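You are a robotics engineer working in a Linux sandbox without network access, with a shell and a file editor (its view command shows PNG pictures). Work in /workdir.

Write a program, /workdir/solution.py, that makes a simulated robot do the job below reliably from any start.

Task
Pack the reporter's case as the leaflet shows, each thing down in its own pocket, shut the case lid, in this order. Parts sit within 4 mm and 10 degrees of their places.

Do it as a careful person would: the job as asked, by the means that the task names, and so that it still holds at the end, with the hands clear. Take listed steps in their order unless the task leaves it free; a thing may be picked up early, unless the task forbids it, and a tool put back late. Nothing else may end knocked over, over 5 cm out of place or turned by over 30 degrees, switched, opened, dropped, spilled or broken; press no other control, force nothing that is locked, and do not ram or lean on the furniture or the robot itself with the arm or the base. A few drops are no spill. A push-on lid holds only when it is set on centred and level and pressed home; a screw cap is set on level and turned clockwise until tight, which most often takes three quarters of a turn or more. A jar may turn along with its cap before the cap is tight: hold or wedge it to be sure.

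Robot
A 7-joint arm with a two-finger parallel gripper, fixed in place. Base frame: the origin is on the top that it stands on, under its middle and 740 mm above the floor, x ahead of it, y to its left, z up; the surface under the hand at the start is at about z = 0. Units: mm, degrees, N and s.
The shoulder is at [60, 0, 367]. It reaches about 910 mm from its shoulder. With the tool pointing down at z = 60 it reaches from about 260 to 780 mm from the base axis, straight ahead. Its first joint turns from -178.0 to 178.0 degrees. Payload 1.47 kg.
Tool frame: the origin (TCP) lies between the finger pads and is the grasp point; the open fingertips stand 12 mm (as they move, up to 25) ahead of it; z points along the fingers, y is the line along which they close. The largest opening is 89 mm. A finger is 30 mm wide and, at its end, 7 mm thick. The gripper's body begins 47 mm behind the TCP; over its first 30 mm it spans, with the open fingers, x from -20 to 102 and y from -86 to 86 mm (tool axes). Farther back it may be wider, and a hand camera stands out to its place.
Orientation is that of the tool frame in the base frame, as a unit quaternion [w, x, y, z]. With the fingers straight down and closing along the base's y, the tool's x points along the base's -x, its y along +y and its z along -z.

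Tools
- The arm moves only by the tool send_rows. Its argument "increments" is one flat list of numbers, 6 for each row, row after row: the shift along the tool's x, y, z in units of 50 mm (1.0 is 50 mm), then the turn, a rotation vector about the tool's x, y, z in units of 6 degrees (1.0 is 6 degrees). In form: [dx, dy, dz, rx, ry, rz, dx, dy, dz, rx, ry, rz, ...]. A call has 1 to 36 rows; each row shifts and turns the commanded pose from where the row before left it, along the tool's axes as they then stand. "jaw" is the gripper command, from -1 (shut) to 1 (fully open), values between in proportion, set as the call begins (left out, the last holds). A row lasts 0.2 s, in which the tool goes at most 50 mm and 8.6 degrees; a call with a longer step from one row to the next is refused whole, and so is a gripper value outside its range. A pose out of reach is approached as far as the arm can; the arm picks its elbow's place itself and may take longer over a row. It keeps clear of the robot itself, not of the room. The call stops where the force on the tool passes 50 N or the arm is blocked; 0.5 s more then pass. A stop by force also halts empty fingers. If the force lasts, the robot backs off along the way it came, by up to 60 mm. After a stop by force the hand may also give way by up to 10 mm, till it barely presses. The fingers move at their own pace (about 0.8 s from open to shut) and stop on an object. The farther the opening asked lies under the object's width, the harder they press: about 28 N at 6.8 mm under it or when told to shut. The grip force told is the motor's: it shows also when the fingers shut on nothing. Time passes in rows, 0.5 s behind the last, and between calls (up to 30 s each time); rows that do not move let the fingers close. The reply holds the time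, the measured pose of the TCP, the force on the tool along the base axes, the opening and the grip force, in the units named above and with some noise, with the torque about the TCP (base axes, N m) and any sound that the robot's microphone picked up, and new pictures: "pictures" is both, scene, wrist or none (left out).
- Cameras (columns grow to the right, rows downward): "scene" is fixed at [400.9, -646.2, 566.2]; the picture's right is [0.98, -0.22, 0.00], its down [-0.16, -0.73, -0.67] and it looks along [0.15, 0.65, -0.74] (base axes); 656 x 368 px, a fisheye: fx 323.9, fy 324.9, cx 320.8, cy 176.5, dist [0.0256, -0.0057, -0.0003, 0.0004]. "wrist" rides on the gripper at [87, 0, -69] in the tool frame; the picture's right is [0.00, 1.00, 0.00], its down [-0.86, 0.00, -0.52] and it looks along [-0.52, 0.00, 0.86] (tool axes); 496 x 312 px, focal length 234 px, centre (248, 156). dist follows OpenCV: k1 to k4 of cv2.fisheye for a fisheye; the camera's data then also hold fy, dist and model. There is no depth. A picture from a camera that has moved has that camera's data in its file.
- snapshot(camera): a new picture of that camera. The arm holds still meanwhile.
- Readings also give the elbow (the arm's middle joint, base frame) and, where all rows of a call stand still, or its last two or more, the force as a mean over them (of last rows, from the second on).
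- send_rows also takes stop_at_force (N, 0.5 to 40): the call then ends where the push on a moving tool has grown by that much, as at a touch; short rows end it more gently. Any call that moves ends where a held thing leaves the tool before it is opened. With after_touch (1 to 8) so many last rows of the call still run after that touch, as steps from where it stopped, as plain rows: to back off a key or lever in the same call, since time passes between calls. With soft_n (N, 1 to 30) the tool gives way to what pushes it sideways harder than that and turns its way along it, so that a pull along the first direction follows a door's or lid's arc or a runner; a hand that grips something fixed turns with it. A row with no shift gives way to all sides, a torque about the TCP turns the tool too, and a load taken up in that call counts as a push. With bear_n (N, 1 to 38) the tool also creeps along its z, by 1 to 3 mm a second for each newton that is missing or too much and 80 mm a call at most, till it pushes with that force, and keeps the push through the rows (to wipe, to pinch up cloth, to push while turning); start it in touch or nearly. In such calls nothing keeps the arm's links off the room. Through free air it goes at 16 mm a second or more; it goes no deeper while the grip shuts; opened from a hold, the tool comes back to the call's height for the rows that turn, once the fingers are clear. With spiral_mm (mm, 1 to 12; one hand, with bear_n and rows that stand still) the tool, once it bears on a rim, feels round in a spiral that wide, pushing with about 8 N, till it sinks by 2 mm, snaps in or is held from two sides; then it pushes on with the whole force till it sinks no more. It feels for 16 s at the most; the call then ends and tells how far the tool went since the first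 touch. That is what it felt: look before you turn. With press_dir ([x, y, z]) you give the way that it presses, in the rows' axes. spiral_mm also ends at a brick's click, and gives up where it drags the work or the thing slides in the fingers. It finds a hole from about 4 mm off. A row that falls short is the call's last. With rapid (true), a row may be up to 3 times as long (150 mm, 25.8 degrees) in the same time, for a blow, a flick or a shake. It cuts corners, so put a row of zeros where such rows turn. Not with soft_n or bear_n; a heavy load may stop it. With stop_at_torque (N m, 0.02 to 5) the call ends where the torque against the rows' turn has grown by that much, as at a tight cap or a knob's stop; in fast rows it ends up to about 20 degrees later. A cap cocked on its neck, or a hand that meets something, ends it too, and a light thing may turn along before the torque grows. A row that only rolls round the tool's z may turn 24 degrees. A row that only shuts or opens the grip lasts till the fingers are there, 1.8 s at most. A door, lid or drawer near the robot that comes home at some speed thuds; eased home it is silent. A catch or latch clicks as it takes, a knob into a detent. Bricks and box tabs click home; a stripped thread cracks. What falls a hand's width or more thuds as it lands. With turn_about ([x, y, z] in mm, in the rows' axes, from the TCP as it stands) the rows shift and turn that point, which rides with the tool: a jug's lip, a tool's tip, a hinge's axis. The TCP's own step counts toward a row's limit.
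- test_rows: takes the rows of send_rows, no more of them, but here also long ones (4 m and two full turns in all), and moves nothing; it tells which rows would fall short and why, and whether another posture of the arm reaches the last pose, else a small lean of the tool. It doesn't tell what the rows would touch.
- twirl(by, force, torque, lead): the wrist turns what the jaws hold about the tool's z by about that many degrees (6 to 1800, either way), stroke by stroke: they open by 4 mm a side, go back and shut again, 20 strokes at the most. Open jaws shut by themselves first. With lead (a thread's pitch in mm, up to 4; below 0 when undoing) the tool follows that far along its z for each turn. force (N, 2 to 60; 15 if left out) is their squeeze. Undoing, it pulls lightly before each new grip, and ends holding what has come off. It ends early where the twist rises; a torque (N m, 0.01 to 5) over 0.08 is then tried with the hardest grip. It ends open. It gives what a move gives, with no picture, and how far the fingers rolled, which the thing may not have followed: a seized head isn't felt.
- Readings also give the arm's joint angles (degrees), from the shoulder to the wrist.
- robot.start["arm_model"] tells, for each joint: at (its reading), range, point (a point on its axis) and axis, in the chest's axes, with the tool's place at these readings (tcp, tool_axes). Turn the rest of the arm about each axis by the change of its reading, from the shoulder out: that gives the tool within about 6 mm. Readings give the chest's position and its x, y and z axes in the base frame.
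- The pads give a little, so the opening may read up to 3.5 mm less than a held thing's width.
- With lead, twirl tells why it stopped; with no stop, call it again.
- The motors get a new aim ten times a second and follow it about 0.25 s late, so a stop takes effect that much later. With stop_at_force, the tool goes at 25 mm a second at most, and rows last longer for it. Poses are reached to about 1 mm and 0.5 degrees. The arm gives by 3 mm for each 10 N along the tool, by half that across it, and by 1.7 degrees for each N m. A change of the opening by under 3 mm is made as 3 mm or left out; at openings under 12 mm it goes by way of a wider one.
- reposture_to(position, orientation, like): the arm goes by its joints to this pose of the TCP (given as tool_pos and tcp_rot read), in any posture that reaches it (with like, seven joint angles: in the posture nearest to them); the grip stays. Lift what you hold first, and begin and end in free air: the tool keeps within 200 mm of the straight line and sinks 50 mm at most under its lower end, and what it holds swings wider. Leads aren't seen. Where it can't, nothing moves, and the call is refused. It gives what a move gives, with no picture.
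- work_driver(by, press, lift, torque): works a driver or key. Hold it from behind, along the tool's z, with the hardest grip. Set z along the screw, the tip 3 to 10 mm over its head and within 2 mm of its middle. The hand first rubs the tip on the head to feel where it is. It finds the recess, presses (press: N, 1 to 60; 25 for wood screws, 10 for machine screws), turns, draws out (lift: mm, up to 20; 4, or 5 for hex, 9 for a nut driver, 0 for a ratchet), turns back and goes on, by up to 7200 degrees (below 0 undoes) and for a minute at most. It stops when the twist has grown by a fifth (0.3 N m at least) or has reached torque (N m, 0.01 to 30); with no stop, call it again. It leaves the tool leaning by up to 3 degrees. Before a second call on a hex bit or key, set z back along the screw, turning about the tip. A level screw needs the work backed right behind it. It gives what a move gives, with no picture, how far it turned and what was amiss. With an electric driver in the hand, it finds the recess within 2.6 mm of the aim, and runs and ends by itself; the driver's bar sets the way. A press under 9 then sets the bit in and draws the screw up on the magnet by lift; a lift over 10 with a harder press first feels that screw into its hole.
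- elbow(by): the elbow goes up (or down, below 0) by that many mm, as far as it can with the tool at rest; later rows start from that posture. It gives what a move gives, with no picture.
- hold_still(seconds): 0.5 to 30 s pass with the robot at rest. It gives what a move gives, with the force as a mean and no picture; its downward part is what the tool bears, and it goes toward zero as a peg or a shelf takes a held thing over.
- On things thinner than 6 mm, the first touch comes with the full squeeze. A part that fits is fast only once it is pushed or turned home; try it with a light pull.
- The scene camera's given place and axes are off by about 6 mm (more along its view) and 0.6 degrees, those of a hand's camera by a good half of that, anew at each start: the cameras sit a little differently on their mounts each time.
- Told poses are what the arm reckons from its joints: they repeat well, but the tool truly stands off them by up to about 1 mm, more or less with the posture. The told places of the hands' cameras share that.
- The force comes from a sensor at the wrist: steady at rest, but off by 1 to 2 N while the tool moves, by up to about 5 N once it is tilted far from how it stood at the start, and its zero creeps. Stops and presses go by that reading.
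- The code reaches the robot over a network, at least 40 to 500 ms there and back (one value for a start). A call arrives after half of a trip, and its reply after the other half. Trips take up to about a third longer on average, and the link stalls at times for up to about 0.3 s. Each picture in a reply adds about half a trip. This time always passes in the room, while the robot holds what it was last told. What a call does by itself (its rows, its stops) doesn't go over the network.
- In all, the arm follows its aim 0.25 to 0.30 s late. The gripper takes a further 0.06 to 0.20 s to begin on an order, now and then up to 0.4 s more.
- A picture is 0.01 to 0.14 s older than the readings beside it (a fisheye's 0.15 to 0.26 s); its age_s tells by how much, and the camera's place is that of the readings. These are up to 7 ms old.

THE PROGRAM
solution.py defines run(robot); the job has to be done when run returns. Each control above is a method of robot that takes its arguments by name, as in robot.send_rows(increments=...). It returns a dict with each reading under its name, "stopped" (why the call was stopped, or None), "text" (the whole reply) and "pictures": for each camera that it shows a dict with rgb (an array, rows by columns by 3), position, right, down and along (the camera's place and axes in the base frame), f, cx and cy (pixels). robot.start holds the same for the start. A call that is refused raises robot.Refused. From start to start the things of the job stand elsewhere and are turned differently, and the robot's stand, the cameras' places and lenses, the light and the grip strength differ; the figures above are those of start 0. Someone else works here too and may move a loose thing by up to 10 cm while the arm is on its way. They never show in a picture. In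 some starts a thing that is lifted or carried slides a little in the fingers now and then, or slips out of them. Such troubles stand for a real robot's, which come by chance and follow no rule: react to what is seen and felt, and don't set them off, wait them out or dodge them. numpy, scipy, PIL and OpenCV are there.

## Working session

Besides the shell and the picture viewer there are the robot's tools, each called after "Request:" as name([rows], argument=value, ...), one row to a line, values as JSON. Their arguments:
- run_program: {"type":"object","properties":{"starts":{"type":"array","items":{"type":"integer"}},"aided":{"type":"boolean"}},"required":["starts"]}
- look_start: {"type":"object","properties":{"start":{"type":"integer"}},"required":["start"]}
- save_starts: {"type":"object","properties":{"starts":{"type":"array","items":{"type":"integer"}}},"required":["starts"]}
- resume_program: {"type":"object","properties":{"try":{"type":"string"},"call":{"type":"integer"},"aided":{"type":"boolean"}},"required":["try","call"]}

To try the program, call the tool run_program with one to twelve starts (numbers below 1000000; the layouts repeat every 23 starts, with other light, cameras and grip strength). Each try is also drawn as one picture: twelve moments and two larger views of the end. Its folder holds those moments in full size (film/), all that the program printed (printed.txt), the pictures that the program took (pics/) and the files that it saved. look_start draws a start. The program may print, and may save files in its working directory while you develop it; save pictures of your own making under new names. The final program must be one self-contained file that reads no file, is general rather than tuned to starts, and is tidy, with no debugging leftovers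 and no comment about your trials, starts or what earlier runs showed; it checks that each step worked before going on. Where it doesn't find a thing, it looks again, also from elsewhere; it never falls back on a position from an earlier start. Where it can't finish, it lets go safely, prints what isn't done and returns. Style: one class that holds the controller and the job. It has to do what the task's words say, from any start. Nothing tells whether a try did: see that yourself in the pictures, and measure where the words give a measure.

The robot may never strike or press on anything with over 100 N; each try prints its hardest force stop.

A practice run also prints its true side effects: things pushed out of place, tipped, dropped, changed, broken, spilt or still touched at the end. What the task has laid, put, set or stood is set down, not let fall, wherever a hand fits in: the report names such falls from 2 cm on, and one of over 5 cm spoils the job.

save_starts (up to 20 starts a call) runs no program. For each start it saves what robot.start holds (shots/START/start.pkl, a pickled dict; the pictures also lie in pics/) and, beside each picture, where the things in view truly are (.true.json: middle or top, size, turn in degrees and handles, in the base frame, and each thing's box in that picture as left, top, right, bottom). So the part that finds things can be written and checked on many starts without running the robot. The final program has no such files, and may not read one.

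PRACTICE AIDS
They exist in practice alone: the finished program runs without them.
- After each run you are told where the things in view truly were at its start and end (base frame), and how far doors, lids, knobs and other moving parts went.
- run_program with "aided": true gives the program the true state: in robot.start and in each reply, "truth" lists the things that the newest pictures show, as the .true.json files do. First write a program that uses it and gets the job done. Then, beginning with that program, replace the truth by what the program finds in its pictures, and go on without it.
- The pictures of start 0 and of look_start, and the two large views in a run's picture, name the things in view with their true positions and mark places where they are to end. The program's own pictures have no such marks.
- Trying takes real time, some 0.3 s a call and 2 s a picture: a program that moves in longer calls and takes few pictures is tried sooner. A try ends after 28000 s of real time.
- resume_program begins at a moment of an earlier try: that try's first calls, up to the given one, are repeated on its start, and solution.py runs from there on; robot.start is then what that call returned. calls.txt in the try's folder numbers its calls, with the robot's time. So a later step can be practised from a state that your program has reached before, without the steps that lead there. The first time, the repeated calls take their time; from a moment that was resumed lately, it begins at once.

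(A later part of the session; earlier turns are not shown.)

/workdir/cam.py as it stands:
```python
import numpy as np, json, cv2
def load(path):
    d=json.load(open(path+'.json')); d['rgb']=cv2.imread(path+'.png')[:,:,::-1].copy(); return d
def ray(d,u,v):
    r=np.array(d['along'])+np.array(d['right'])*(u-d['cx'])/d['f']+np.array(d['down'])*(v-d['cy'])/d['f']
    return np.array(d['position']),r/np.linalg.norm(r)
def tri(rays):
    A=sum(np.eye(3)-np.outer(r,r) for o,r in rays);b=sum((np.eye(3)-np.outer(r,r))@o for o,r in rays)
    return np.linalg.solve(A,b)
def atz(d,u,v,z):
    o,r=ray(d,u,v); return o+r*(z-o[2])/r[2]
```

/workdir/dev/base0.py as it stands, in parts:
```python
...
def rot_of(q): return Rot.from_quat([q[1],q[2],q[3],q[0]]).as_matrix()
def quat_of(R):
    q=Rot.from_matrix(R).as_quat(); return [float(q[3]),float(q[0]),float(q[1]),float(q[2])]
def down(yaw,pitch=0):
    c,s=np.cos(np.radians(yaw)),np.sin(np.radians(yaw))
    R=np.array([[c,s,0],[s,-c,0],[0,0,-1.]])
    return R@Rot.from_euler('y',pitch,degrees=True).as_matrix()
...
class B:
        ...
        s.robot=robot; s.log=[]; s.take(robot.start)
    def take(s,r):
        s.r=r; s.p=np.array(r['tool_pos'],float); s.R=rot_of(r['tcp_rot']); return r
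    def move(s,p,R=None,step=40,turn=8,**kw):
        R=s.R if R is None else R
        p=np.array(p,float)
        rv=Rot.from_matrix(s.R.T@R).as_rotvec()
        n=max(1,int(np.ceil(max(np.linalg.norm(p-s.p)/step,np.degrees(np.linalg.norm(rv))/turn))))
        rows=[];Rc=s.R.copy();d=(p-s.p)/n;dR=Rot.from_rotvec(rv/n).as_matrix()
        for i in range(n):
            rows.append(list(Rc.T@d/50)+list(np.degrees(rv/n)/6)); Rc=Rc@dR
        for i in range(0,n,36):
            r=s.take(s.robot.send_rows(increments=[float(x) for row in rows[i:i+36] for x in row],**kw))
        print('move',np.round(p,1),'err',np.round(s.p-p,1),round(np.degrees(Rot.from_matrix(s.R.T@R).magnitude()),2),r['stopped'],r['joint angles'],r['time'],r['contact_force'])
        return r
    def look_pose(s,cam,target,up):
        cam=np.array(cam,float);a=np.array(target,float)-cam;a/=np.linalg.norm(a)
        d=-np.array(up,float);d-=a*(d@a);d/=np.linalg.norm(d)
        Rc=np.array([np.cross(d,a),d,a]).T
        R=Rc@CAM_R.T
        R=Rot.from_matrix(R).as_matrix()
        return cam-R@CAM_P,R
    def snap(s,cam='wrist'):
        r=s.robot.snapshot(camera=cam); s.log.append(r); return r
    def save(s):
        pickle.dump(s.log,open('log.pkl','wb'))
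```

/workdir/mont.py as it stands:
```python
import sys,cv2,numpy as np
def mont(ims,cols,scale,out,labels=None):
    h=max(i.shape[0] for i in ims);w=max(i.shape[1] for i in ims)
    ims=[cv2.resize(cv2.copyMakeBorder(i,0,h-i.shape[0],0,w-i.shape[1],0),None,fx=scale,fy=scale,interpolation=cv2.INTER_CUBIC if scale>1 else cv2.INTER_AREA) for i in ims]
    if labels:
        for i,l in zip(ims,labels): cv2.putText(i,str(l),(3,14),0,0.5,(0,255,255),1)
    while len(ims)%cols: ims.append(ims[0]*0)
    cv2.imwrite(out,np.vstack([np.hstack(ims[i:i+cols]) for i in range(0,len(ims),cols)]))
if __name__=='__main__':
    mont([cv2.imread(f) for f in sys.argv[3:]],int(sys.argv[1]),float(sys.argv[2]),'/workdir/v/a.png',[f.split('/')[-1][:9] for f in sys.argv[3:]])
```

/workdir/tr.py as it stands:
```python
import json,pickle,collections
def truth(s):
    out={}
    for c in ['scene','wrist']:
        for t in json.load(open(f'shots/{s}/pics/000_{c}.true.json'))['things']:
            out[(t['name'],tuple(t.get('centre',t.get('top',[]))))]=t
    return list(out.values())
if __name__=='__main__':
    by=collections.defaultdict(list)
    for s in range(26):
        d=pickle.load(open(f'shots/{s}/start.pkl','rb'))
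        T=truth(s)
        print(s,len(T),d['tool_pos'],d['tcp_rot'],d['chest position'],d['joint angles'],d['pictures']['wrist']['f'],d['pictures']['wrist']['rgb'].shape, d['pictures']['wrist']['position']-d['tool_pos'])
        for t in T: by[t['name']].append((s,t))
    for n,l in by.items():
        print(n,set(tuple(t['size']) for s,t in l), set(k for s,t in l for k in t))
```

```bash
cd /workdir; python3 - <<'E'
s=open('dev/base0.py').read()
s=s.replace("""        s.r=r; s.p=np.array(r['tool_pos'],float); s.R=rot_of(r['tcp_rot']); return r""","""        s.r=r; s.mp=np.array(r['tool_pos'],float); s.mR=rot_of(r['tcp_rot'])
        s.p,s.R=(s.mp,s.mR) if (cmd is None or r['stopped']) else cmd
        return r""").replace("def take(s,r):","def take(s,r,cmd=None):").replace("for x in row],**kw))","for x in row],**kw),(p,R))").replace("np.round(s.p-p,1),round(np.degrees(Rot.from_matrix(s.R.T@R)","np.round(s.mp-p,1),round(np.degrees(Rot.from_matrix(s.mR.T@R)")
s=s.replace("""        r=s.robot.snapshot(camera=cam); s.log.append(r); return r""","""        r=s.take(s.robot.send_rows(increments=[0.]*12,pictures=cam),(s.p,s.R)); s.log.append(r)
        print('  settled err',np.round(s.mp-s.p,1),np.round(np.degrees(Rot.from_matrix(s.R.T@s.mR).as_rotvec()),2),r['grip_width']); return r""")
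open('dev/base0.py','w').write(s)
E
cat dev/base0.py > solution.py; cat >> solution.py <<'E'
def run(robot):
    b=B(robot)
    r=b.take(robot.reposture_to(position=[430,-235,350],orientation=quat_of(down(0)),like=[-30,-10,0,110,0,80,0]))
    for p,yaw,pitch in [([400,-235,260],0,0),([400,-235,160],0,0),([400,-160,120],0,0),([400,-310,120],0,0),([420,-180,200],60,0),([420,-130,200],90,0),([420,-130,120],90,0),([420,-270,120],90,0),
        ([420,-290,200],-50,0),([420,-340,200],-90,0),([420,-340,120],-90,0),([420,-200,120],-90,0),([420,-300,200],-130,0),([420,-235,220],-90,25)]:
        b.move(p,down(yaw,pitch),jaw=-1); b.snap()
    b.move([420,-235,150],down(0))
    def touch(x,y,yaw=0):
        b.move([x,y,95],down(yaw)); r=b.move([x,y,15],step=3,stop_at_force=3); print('TOUCH',x,y,r['tool_pos'],r['contact_force'],r['grip_width']); 
        r=robot.hold_still(seconds=0.5); print('   ',r['tool_pos'],r['contact_force'])
        b.move([x,y,95])
    touch(443,-323); print(b.r['text']); touch(380,-323,90); touch(447,-115); touch(386,-115); touch(326,-115);touch(326,-170);touch(329,-235,90);touch(329,-290,90);touch(417,-115);
    b.move([420,-235,200],down(0))
    b.move([420,-560,200],down(-45)); touch(420,-560,-45); 
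    b.move([420,-560,95],jaw=1);  touch(420,-560,-45); 
    b.move([420,-560,95],jaw=0);  touch(420,-560,-45); 
    b.move([420,-560,95],jaw=0.5);  touch(420,-560,-45); 
    b.move([420,-560,95],jaw=-0.7);  touch(420,-560,-45); 
    b.move([420,-520,150],down(-45),jaw=1); b.snap('both')
    b.move([420,-520,150],down(45),jaw=1); b.snap('both')
    b.move([420,-520,150],down(-135),jaw=-1); b.snap('both')
    b.move([330,-560,200],down(180),jaw=-1)
    n=np.array([0.75,-0.12,0.65])
    for t in [(100,-470,62),(80,-600,62),(62,-720,62),(10,-680,160),(25,-560,160),(35,-490,170)]:
        t=np.array(t); b.move(*b.look_pose(t+n*165,t-[0,0,15],[0,0,1])); b.snap()
    b.move([330,-560,300],down(180),jaw=-1)
    b.save()
E
```

```text
(no output)
```

Request:
run_program(starts=[6])

```text
start 6: the program ran to its end; ended at 225 s after 112 calls; force stops 0; side effects: none; picture: runs/005_start6/film.png
truly, at the start (base frame, mm): field recorder middle [499.0, -595.0, 25.0], turned -15.0 degrees; interview microphone middle [329.0, -520.0, 26.0], turned 90.0 degrees; teal battery pack middle [416.0, -478.0, 25.0], turned 104.0 degrees; green spare cell middle [217.0, -404.0, 25.0], turned 64.0 degrees; green spare cell middle [190.0, -529.0, 7.0], turned -89.0 degrees; green spare cell middle [233.0, -492.0, 35.0], turned -55.0 degrees; green spare cell middle [467.0, -447.0, 35.0], turned 22.0 degrees; barrel adaptor middle [308.0, 195.0, 10.0], turned 180.0 degrees; barrel adaptor middle [265.0, 45.0, 40.0], turned 90.0 degrees; barrel adaptor middle [301.0, -1.0, 36.0], turned 124.0 degrees; red card wallet middle [386.0, 163.0, 31.0], turned 149.0 degrees; blue card wallet middle [272.0, -50.0, 31.0], turned -63.0 degrees; white card wallet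 middle [503.0, 207.0, 6.0], turned -87.0 degrees; gaffer tape roll middle [410.0, 15.0, 23.0], turned 33.0 degrees; purple earphone pod middle [387.0, 90.0, 23.0], turned 36.0 degrees; yellow wind muff middle [541.0, 4.0, 33.0], turned 1.0 degrees
truly, at the end (base frame, mm): field recorder middle [499.0, -595.0, 25.0], turned -15.0 degrees; interview microphone middle [329.0, -520.0, 26.0], turned 90.0 degrees; teal battery pack middle [416.0, -478.0, 25.0], turned 104.0 degrees; green spare cell middle [217.0, -404.0, 25.0], turned 64.0 degrees; green spare cell middle [190.0, -529.0, 7.0], turned -89.0 degrees; green spare cell middle [233.0, -492.0, 35.0], turned -55.0 degrees; green spare cell middle [467.0, -447.0, 35.0], turned 22.0 degrees; blue card wallet middle [266.0, -39.0, 29.0], turned -90.0 degrees; white card wallet middle [503.0, 207.0, 6.0], turned -87.0 degrees; yellow wind muff middle [541.0, 4.0, 33.0], turned 1.0 degrees; news cube middle [522.0, 77.0, 27.0], turned 91.0 degrees; case lid middle [314.0, -186.0, 154.0], turned to 68.9 degrees (shut 0.0, open 105.0); grey parts board middle [385.0, -235.0, 14.0], turned 90.0 degrees; orange reporter case middle [416.0, -197.0, 30.0], turned 84.0 degrees; packing leaflet middle [25.0, -555.0, 133.0], turned 80.0 degrees
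truly, parts that move: case lid turns from 0 (shut) to 105 (open) degrees: 105 at the start, 68.9 to 105 on the way, 68.9 at the end
line, as far along as the tool got [96.4, -73.6, -134.7, 66.6, -52.3, 59.4, 10.4] 182.4 [0.0, -0.1, 0.4]
TOUCH 420 -560 [420.6, -560.6, 35.1] [0.0, -0.1, 0.4] 13.6
    [420.5, -560.6, 35.1] [-0.2, 0.0, 0.2]
move [ 420. -560.   95.] err [-0.8  1.1  0.2] 0.41 None [93.5, -67.2, -131.2, 70.3, -50.4, 63.4, 10.5] 185.0 [-0.2, -0.1, -0.3]
move [ 420. -520.  150.] err [-0.7  0.5  0.6] 0.51 None [88.2, -57.5, -126.7, 82.8, -48.6, 63.9, 15.4] 186.4 [0.0, -0.2, -0.1]
  settled err [-0.4  0.7  0.1] [0.03 0.36 0.18] 88.8
move [ 420. -520.  150.] err [ 0.   0.7 -0.1] 0.33 None [83.7, -64.7, -116.0, 81.5, -59.2, 70.4, -71.0] 191.3 [0.0, 0.2, 0.0]
  settled err [-0.4  0.5 -0.2] [-0.34  0.23  0.23] 88.8
move [ 420. -520.  150.] err [-0.9  0.7 -0.1] 0.46 None [95.7, -50.8, -139.9, 83.8, -35.7, 58.3, 99.7] 198.4 [-0.2, -0.2, 0.1]
  settled err [-0.9  0.7 -0.2] [ 0.3  -0.12  0.33] 0.0
move [ 330. -560.  200.] err [-0.9  0.4 -0.2] 0.54 None [90.2, -41.3, -146.3, 86.6, -24.9, 59.3, 130.3] 202.1 [-0.2, -0.2, -0.1]
move [ 176.1 -482.2   68.9] err [ 0.4  2.2 -1.3] 0.54 None [113.2, -79.9, -155.7, 57.6, -65.9, 118.6, 155.0] 205.2 [-0.6, 0.8, -1.5]
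  settled err [ 0.4  2.  -1.1] [-0.55 -0.37 -0.03] 0.0
move [ 156.1 -612.2   68.9] err [10.8 81.2  1.7] 1.02 stopped in row 3: the arm was blocked (upper arm on something outside); the commanded pose is now the measured one [116.7, -94.4, -153.0, 28.8, -77.6, 122.7, 139.4] 208.1 [-0.7, 0.4, -1.4]
  settled err [ 0.1 -0.1  0. ] [0. 0. 0.] 0.0
move [ 138.1 -732.2   68.9] err [ 24.1 199.6  15.5] 1.2 stopped in row 1: the arm was blocked (upper arm on something outside); the commanded pose is now the measured one [113.5, -88.9, -151.8, 37.5, -77.2, 122.5, 142.5] 211.4 [-0.7, 0.8, -1.8]
  settled err [ 0.  -0.1  0. ] [ 0.01 -0.07 -0.01] 0.0
move [  86.1 -692.2  166.9] err [ 64.1 138.  -69.8] 1.12 None [116.2, -94.6, -154.5, 23.9, -79.8, 122.4, 133.6] 214.2 [-0.7, 1.3, -2.2]
  settled err [ 63.5 137.4 -68.9] [-0.77 -0.8   0.2 ] 0.0
move [ 101.1 -572.2  166.9] err [ 65.4 137.2 -68.9] 1.03 None [103.5, -70.6, -144.8, 77.5, -66.8, 121.2, 165.8] 217.6 [-0.7, 0.8, -1.5]
  settled err [ 65.4 136.8 -68.9] [-0.7  -0.8   0.11] 0.0
move [ 111.1 -502.2  176.9] err [ 62.9 130.7 -67. ] 2.5 None [103.0, -63.8, -144.1, 90.2, -57.6, 119.0, 174.8] 220.3 [-4.8, -15.0, -0.8]
  settled err [ 62.6 131.2 -67.4] [-2.72 -0.89  0.42] 0.0
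move [ 330. -560.  300.] err [ 63.9 134.5 -66.4] 0.99 None [68.7, -45.9, -106.1, 105.4, -47.8, 67.3, 159.6] 224.6 [-0.2, -0.3, 0.0]
```

```bash
cd /workdir; R=runs/005_start6; sed -n 1,52p $R/printed.txt | cut -c1-330; grep -A1 TOUCH $R/printed.txt | grep -v '^--' | paste - -; ls $R/pics/*.png | xargs -n1 basename | tr '\n' ' '
```

```text
move [ 400. -235.  260.] err [-0.7 -0.8 -0.1] 0.34 None [-7.3, -6.2, -27.0, 134.7, -3.8, 51.2, -31.7] 6.3 [0.0, 0.0, 0.1]
  settled err [-0.6 -0.8  0. ] [ 0.   -0.34  0.  ] 0.0
move [ 400. -235.  160.] err [-1.5 -1.2  0.3] 0.38 None [-7.8, 7.5, -26.6, 140.1, 5.7, 33.7, -38.9] 9.2 [-0.1, -0.4, 0.1]
  settled err [-0.9 -0.4  0. ] [ 0.   -0.34  0.  ] 0.0
move [ 400. -160.  120.] err [-1.4 -0.1 -0.3] 0.46 None [-2.3, 8.6, -21.8, 148.4, 7.4, 24.1, -30.6] 12.2 [-0.1, 0.0, -0.1]
  settled err [-1.1 -0.9  0. ] [ 0.   -0.34  0.  ] 0.0
move [ 400. -310.  120.] err [-0.2 -0.4  0.4] 0.43 None [-17.5, 21.5, -24.1, 130.0, 16.4, 31.6, -54.3] 15.3 [0.1, -0.1, 0.4]
  settled err [-0.9 -0.8 -0.2] [ 0.   -0.34  0.  ] 0.0
move [ 420. -180.  200.] err [-1.  -0.3 -0.3] 0.34 None [-10.0, -0.9, -16.6, 141.1, -0.5, 40.0, -86.3] 19.2 [-0.1, 0.0, 0.0]
  settled err [-0.8 -0.6 -0.2] [ 0.31 -0.08  0.1 ] 0.0
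move [ 420. -130.  200.] err [-0.6 -0.1 -0.2] 0.36 None [-6.2, -4.4, -13.7, 145.0, -2.0, 39.5, -108.3] 22.3 [0.1, 0.0, 0.0]
  settled err [-0.4 -0.4  0. ] [ 0.24 -0.08  0.08] 0.0
move [ 420. -130.  120.] err [-0.7 -0.5  0. ] 0.44 None [-6.4, 9.2, -12.8, 147.0, 4.5, 24.5, -113.0] 25.1 [0.1, -0.1, 0.2]
  settled err [-1.  -0.8  0. ] [ 0.32 -0.16  0.08] 0.0
move [ 420. -270.  120.] err [-0.9 -0.8  0.4] 0.33 None [-21.2, 18.8, -15.1, 132.7, 9.4, 29.7, -133.7] 28.2 [-0.2, 0.5, 0.0]
  settled err [-1.1 -0.9  0.5] [ 0.32 -0.16  0.08] 0.0
move [ 420. -290.  200.] err [-0.4 -0.1 -0.2] 0.05 None [2.2, 12.2, -41.7, 128.4, 11.9, 43.0, 2.4] 34.1 [0.1, 0.0, -0.1]
  settled err [-0.9 -0.8 -0.6] [ 0.   0.  -0.1] 0.0
move [ 420. -340.  200.] err [-1.2 -0.8 -1. ] 0.41 None [2.2, 21.6, -48.1, 120.2, 21.8, 47.4, 31.3] 37.6 [0.0, 0.1, 0.2]
  settled err [-1.  -0.6 -0.9] [-0.24 -0.08  0.08] 0.0
move [ 420. -340.  120.] err [-1.4 -1.3 -0.1] 0.4 None [-4.6, 31.5, -39.4, 121.1, 32.1, 38.4, 24.2] 40.3 [-0.2, 0.0, 0.4]
  settled err [-1.3 -0.8 -0.1] [-0.24 -0.08  0.16] 0.0
move [ 420. -200.  120.] err [-1.3  0.  -0.9] 0.3 None [16.5, 18.3, -42.8, 140.3, 26.0, 28.8, 42.1] 43.4 [-0.2, -0.1, -0.2]
  settled err [-1.1 -0.3 -0.9] [-0.24 -0.08  0.08] 0.0
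move [ 420. -300.  200.] err [-1.5 -0.8 -1. ] 0.1 None [17.6, 19.7, -59.3, 126.4, 23.8, 45.8, 72.8] 46.9 [0.1, 0.1, 0.1]
  settled err [-1.4 -0.5 -1. ] [-0.05  0.1   0.05] 0.0
move [ 420. -235.  220.] err [-0.2 -0.2 -0.7] 0.33 None [75.7, 14.8, -101.2, 145.0, -17.4, 28.6, 80.2] 50.6 [-0.4, 0.6, 0.6]
  settled err [-0.4 -0.4 -0.6] [-0.35  0.    0.09] 0.0
move [ 420. -235.  150.] err [-1.  -0.4 -1.3] 0.28 None [78.7, -29.1, -112.7, 134.5, -42.4, 42.0, -2.8] 55.3 [0.2, 0.2, 0.2]
move [ 443. -323.   95.] err [-0.6 -0.8 -1. ] 0.26 None [90.1, -44.6, -128.5, 117.4, -51.9, 44.5, -5.7] 56.8 [-0.1, -0.2, 0.3]
move [ 443. -323.   15.] err [-0.8 -0.3 43.2] 0.26 stopped in row 14: the force on the tool changed by as much as was asked; the commanded pose now lies on the row's line, as far along as the tool got [93.9, -48.1, -133.7, 116.3, -55.6, 41.0, -3.3] 60.4 [0.1, -0.2, 0.6]
TOUCH 443 -323 [442.2, -323.3, 58.2] [0.1, -0.2, 0.6] 0.0
    [442.1, -323.2, 58.2] [0.1, 0.0, 0.6]
move [ 443. -323.   95.] err [-1.2  0.1 -0.8] 0.0 None [90.4, -44.1, -128.8, 117.8, -51.6, 44.1, -5.6] 62.8 [0.0, 0.0, 0.3]
time: 62.8
tool_pos: [441.8, -322.9, 94.2]
tcp_rot: [0.001, 1.0, 0.0, -0.002]
contact_force: [0.0, 0.0, 0.3]
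torque: [-0.01, 0.0, 0.0]
grip_width: 0.0
grip_force: 17.2
joint angles: [90.4, -44.1, -128.8, 117.8, -51.6, 44.1, -5.6]
elbow: [101.8, -226.9, 555.2]
joints allow a turn about the tool's z of: [210.0, -180.0]
chest position: [0.0, 0.1, 366.9]
chest axes: [[1.0, 0.0, 0.0], [0.0, 1.0, 0.0], [0.0, 0.0, 1.0]]
move [ 380. -323.   95.] err [-0.9  0.1  0.8] 0.27 None [70.2, -49.3, -115.6, 126.9, -64.8, 49.1, -92.1] 66.1 [-0.1, 0.0, 0.2]
move [ 380. -323.   15.] err [-0.2  0.4 49.3] 0.18 stopped in row 12: the force on the tool changed by as much as was asked; the commanded pose now lies on the row's line, as far along as the tool got [73.6, -52.6, -120.4, 125.4, -69.3, 47.1, -89.4] 69.4 [-0.3, 0.2, 0.7]
TOUCH 380 -323 [379.8, -322.6, 64.3] [-0.3, 0.2, 0.7] 0.0
    [379.8, -322.6, 64.3] [-0.2, 0.1, 0.4]
move [ 380. -323.   95.] err [-0.9 -0.9 -0.1] 0.0 None [70.2, -49.7, -115.6, 126.5, -65.0, 49.5, -91.9] 71.8 [-0.2, -0.1, 0.0]
move [ 447. -115.   95.] err [-0.3 -0.4  0.3] 0.34 None [99.0, -34.4, -120.9, 138.3, -55.2, 35.9, 22.4] 75.0 [-0.4, 0.3, 0.0]
TOUCH 443 -323 [442.2, -323.3, 58.2] [0.1, -0.2, 0.6] 0.0	    [442.1, -323.2, 58.2] [0.1, 0.0, 0.6]
TOUCH 380 -323 [379.8, -322.6, 64.3] [-0.3, 0.2, 0.7] 0.0	    [379.8, -322.6, 64.3] [-0.2, 0.1, 0.4]
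TOUCH 447 -115 [447.0, -115.9, 56.2] [-0.6, 0.0, 0.8] 0.0	    [447.1, -115.8, 56.2] [-0.4, 0.0, 0.5]
TOUCH 386 -115 [386.1, -114.9, 48.3] [-0.6, 0.1, 0.9] 0.0	    [385.5, -114.5, 48.5] [-0.3, 0.2, 0.2]
TOUCH 326 -115 [325.5, -115.2, 61.5] [-1.0, -0.3, 2.0] 0.0	    [325.4, -115.2, 61.5] [-0.6, -0.1, 1.2]
TOUCH 326 -170 [326.5, -169.3, 61.1] [-0.8, 0.1, 1.5] 0.0	    [326.6, -169.4, 61.1] [-0.2, 0.1, 0.3]
TOUCH 329 -235 [328.5, -235.2, 64.4] [-0.1, -0.3, 0.7] 0.0	    [328.3, -235.0, 64.4] [0.0, -0.1, 0.5]
TOUCH 329 -290 [328.3, -290.2, 58.3] [-0.6, 0.1, 1.0] 0.0	    [328.5, -290.3, 58.4] [-0.1, -0.1, 0.3]
TOUCH 417 -115 [417.0, -115.5, 72.4] [-0.1, 0.0, 0.4] 0.0	    [417.4, -114.9, 72.6] [-0.2, 0.4, 0.3]
TOUCH 420 -560 [421.3, -559.8, 34.3] [-0.1, 0.1, 0.0] 0.0	    [421.4, -559.7, 34.4] [-0.2, 0.0, 0.1]
TOUCH 420 -560 [419.7, -559.4, 22.2] [-0.6, 0.0, 0.8] 88.8	    [419.9, -559.4, 22.3] [-0.4, -0.2, 0.5]
TOUCH 420 -560 [420.1, -560.2, 33.7] [-0.7, 0.2, 0.7] 44.0	    [420.3, -560.2, 33.7] [-0.4, 0.1, 0.3]
TOUCH 420 -560 [419.6, -560.0, 59.2] [-0.5, 0.0, 0.7] 67.2	    [419.8, -560.0, 59.3] [-0.3, 0.0, 0.4]
TOUCH 420 -560 [420.6, -560.6, 35.1] [0.0, -0.1, 0.4] 13.6	    [420.5, -560.6, 35.1] [-0.2, 0.0, 0.2]
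000_scene.png 000_wrist.png 004_wrist.png 006_wrist.png 009_wrist.png 011_wrist.png 014_wrist.png 016_wrist.png 019_wrist.png 021_wrist.png 024_wrist.png 026_wrist.png 029_wrist.png 031_wrist.png 034_wrist.png 036_wrist.png 119_scene.png 119_wrist.png 121_scene.png 121_wrist.png 123_scene.png 123_wrist.png 126_wrist.png 128_wrist.png 131_wrist.png 133_wrist.png 135_wrist.png 137_wrist.png 
```

```bash
cd /workdir; P=runs/005_start6/pics; python3 -c "
from mont import *
P='$P'
ims=[cv2.imread(P+'/126_wrist.png')]+[cv2.imread(P+'/%d_scene.png'%i)[:312,:496] for i in (119,121,123)]
mont(ims,2,1.8,'v/a.png')"
```

```text
(no output)
```

View /workdir/v/a.png

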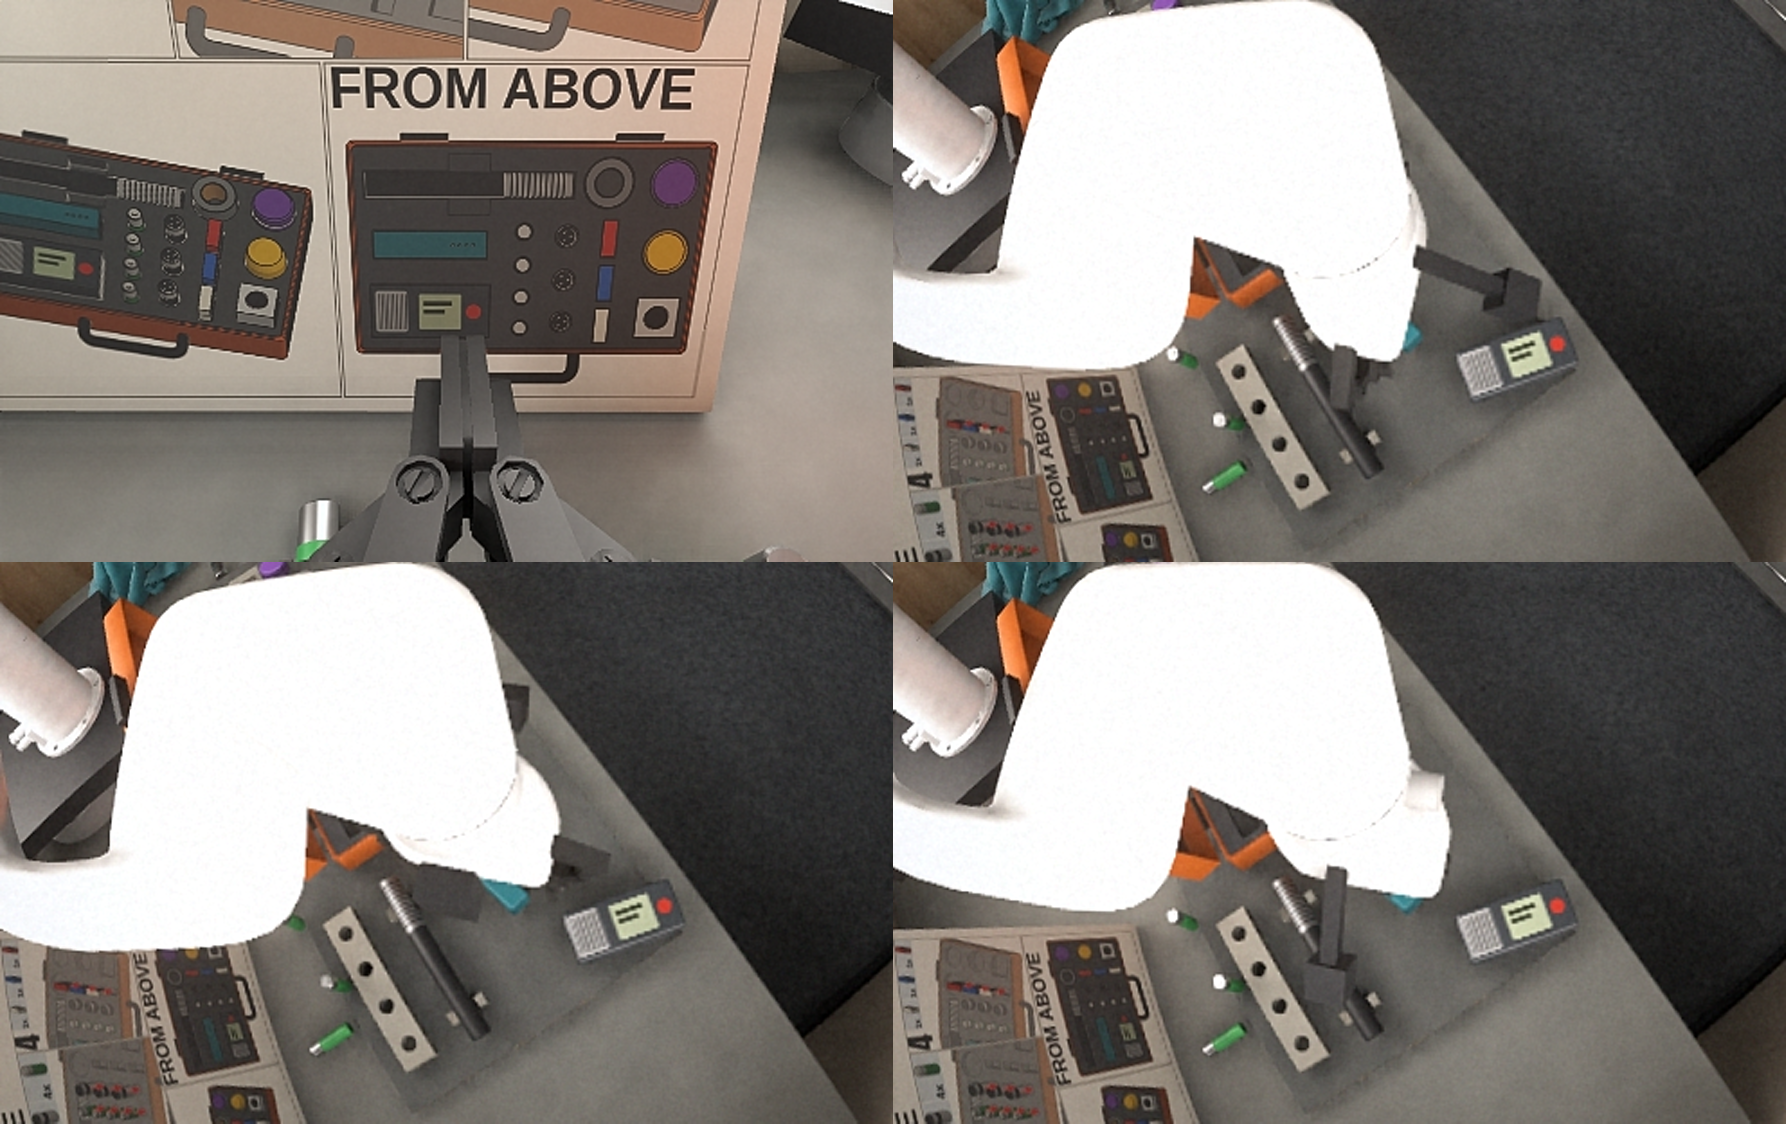

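```bash
cd /workdir
cat > fitcase.py <<'E'
import pickle,numpy as np,cv2
from scipy.spatial.transform import Rotation as Rot
from scipy.optimize import least_squares
L=pickle.load(open('runs/005_start6/log.pkl','rb'))[:14]
pk={'rec':[53.5,-85.5,52,110],'bat':[-7.5,-86,26,102],'mic':[-59.5,-53,23,182],'cut':[-59.5,-53,52,36],
'c0':[69.6,-3.4,16],'c1':[40,-3.4,16],'c2':[10,-3.4,16],'c3':[-19.5,-3.4,16],'a0':[64,34,21],'a1':[24,34,21],'a2':[-15.6,34,21],
'w0':[67.5,72,34,14],'w1':[27,72,34,14],'w2':[-13.5,72,34,14],'cube':[60,122.6,40,40],'muff':[-1.6,122.6,42],'pod':[-61.5,122.6,42],'tape':[-61.5,67,44]}
def outline(q,n):
    if len(q)==3:
        a=np.arange(24)*np.pi/12; N=np.c_[np.cos(a),np.sin(a)]; return q[:2]+N*q[2]/2,N
    t=np.linspace(-.4,.4,8)
    ty=np.array([-.45,-.35,-.25,-.15,.15,.25,.35,.45]) if n=='mic' else t
    tx=np.array([-.45,-.4,-.35,-.3,.3,.35,.4,.45]) if n=='cut' else t
    P=np.r_[np.c_[t*0+.5,ty],np.c_[t*0-.5,ty],np.c_[tx,t*0+.5],np.c_[tx,t*0-.5]]*q[2:]+q[:2]
    return P,np.repeat([[1,0],[-1,0],[0,1],[0,-1]],8,0)
def model(x):
    i=0;P=[];N=[]
    for n,q in pk.items():
        p,nn=outline(x[i:i+len(q)],n);i+=len(q);P.append(p);N.append(nn)
    return np.vstack(P)+[385,-235],np.vstack(N)
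x0=np.concatenate([np.array(q,float) for q in pk.values()]);n0=len(x0)
def proj(k,x,P):
    d=L[k]['pictures']['wrist'];c=x[n0:]
    R=np.array([d['right'],d['down'],d['along']]).T;o=d['position']+R@c[:3]+c[9+3*k:12+3*k];R=R@Rot.from_rotvec(np.radians(c[3:6])).as_matrix()
    Q=(np.c_[P,P[:,0]*0+48+c[6]]-o)@R;u=Q[:,:2]/Q[:,2:]
    u=u*(1+c[8]*.01*(u**2).sum(1)[:,None])
    return u*(d['f']+c[7])+[d['cx']-.5,d['cy']-.5]
x=np.r_[x0,np.zeros(9+3*len(L))]
G=[cv2.GaussianBlur(l['pictures']['wrist']['rgb'].astype(np.float32).mean(2),(0,0),.7) for l in L]
for it,W in enumerate([9,7,5,3,2,2]):
    P,N=model(x);obs=[]
    for k in range(len(L)):
        u=proj(k,x,P);t=proj(k,x,P+np.c_[-N[:,1],N[:,0]]*.1)-u;n=np.c_[t[:,1],-t[:,0]];n/=np.linalg.norm(n,axis=1)[:,None]
        n*=np.sign(((proj(k,x,P+N*.1)-u)*n).sum(1))[:,None]
        s=np.arange(-W-.5,W+.6,.5);S=(u[:,None]+n[:,None]*s[:,None]).astype(np.float32)
        pr=cv2.remap(G[k],S[...,0],S[...,1],cv2.INTER_CUBIC);g=pr[:,2:]-pr[:,:-2];j=g[:,1:-1].argmax(1)+1;i=np.arange(len(j))
        off=s[1:-1][j]+.25*(g[i,j-1]-g[i,j+1])/np.minimum(g[i,j-1]+g[i,j+1]-2*g[i,j],-1e-3)
        ok=(g[i,j]>4)&(u[:,0]>10)&(u[:,0]<486)&(u[:,1]>10)&(u[:,1]<302)&~((u[:,1]>175)&(abs(u[:,0]-256)<40+np.maximum(0,u[:,1]-240)))&(abs(off)<W)
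        obs.append((ok,n,(u*n).sum(1)+off))
    def res(x):
        P,_=model(x)
        return np.concatenate([((proj(k,x,P)*n).sum(1)-m)[ok] for k,(ok,n,m) in enumerate(obs)]+[(x[:n0]-x0)*(1 if it<2 else .05),x[n0+9:]*2])
    r=least_squares(res,x,loss='soft_l1' if it<3 else 'cauchy',f_scale=.5,max_nfev=15);x=r.x
    print(W,len(r.fun),np.median(abs(r.fun)).round(3),x[n0:n0+9].round(2))
i=0
for n,q in pk.items(): print(n,x[i:i+len(q)].round(2));i+=len(q)
print(x[n0+9:].reshape(-1,3).round(2).tolist())
E
python3 fitcase.py
```

```text
9 4366 0.24 [-3.3  -2.69 -0.47  0.2   0.23  0.06 -2.96 -0.06  0.03]
7 4595 0.105 [-4.61 -2.13 -3.62  0.21  0.16  0.04 -0.78  0.09  0.05]
5 4646 0.09 [-4.84 -1.78 -5.34  0.19  0.1   0.08  0.64 -0.15  0.01]
3 4773 0.078 [-4.92 -1.71 -5.49  0.2   0.11  0.06  0.72 -0.15  0.03]
2 4772 0.078 [-4.92 -1.72 -5.48  0.2   0.11  0.06  0.71 -0.15  0.02]
2 4772 0.077 [-4.92 -1.73 -5.48  0.2   0.11  0.06  0.71 -0.13  0.02]
rec [ 58.87 -86.04  52.11 110.16]
bat [ -3.09 -86.05  26.13 102.02]
mic [-55.07 -52.04  23.06 181.92]
cut [-55.03 -52.06  51.84  35.84]
c0 [74.8  -3.1  15.91]
c1 [44.83 -3.09 15.89]
c2 [14.87 -3.1  15.85]
c3 [-15.13  -3.1   15.85]
a0 [68.82 34.87 20.95]
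a1 [28.83 34.86 20.9 ]
a2 [-11.13  34.85  20.86]
w0 [72.82 72.81 34.02 14.03]
w1 [31.91 72.85 34.01 14.1 ]
w2 [-9.09 72.82 34.07 13.99]
cube [ 64.84 127.28  40.12  47.12]
muff [  2.87 123.8   41.92]
pod [-57.08 123.77  41.91]
tape [-57.06  67.8   43.93]
[[0.28, -0.13, -0.16], [-0.11, -0.08, 0.05], [-0.04, 0.22, 0.09], [-0.06, -0.05, -0.01], [-0.03, 0.03, -0.1], [0.02, 0.02, -0.0], [-0.1, 0.08, 0.07], [0.05, 0.02, -0.15], [-0.04, -0.19, -0.03], [0.07, 0.14, -0.23], [0.09, 0.11, 0.12], [-0.1, -0.04, -0.01], [0.17, -0.16, 0.08], [-0.08, 0.03, 0.15]]
```

```bash
cd /workdir
cat > ortho.py <<'E'
from cam import *
from scipy.spatial.transform import Rotation as Rot
def ortho(d,z,xr,yr,s,org=(385,-235),corr=(-4.9,-1.75,-4.8,.2,.11,.06)):
    R=np.array([d['right'],d['down'],d['along']]).T;o=d['position']+R@np.array(corr[:3]);R=R@Rot.from_rotvec(np.radians(corr[3:6])).as_matrix()
    X,Y=np.meshgrid(np.arange(xr[0],xr[1],1/s),np.arange(yr[0],yr[1],1/s),indexing='ij')
    Q=(np.stack([X+org[0],Y+org[1],X*0+z],-1)-o)@R;u=(Q[...,:2]/Q[...,2:]*d['f']+[d['cx']-.5,d['cy']-.5]).astype(np.float32)
    im=cv2.remap(d['rgb'][:,:,::-1].copy(),u[...,0],u[...,1],cv2.INTER_CUBIC)
    for x in range(int(np.ceil(xr[0]/20))*20,xr[1],20):
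        v=int((x-xr[0])*s);cv2.putText(im,str(x),(0,v+4),0,.4,(0,255,255))
        for y in range(int(np.ceil(yr[0]/20))*20,yr[1],20):
            h=int((y-yr[0])*s);cv2.circle(im,(h,v),1,(0,255,255),-1)
            if y%40==0:cv2.putText(im,str(y),(h-14,10),0,.4,(0,255,255))
    return im
E
python3 -c "
from ortho import *
from mont import mont
P='runs/004_start6/pics/'
mont([ortho(load(P+'014_wrist'),28,(-170,180),(-440,-110),2.4),ortho(load(P+'025_wrist'),28,(-170,180),(120,450),2.4)],2,1,'v/a.png')"
```

```text
(no output)
```

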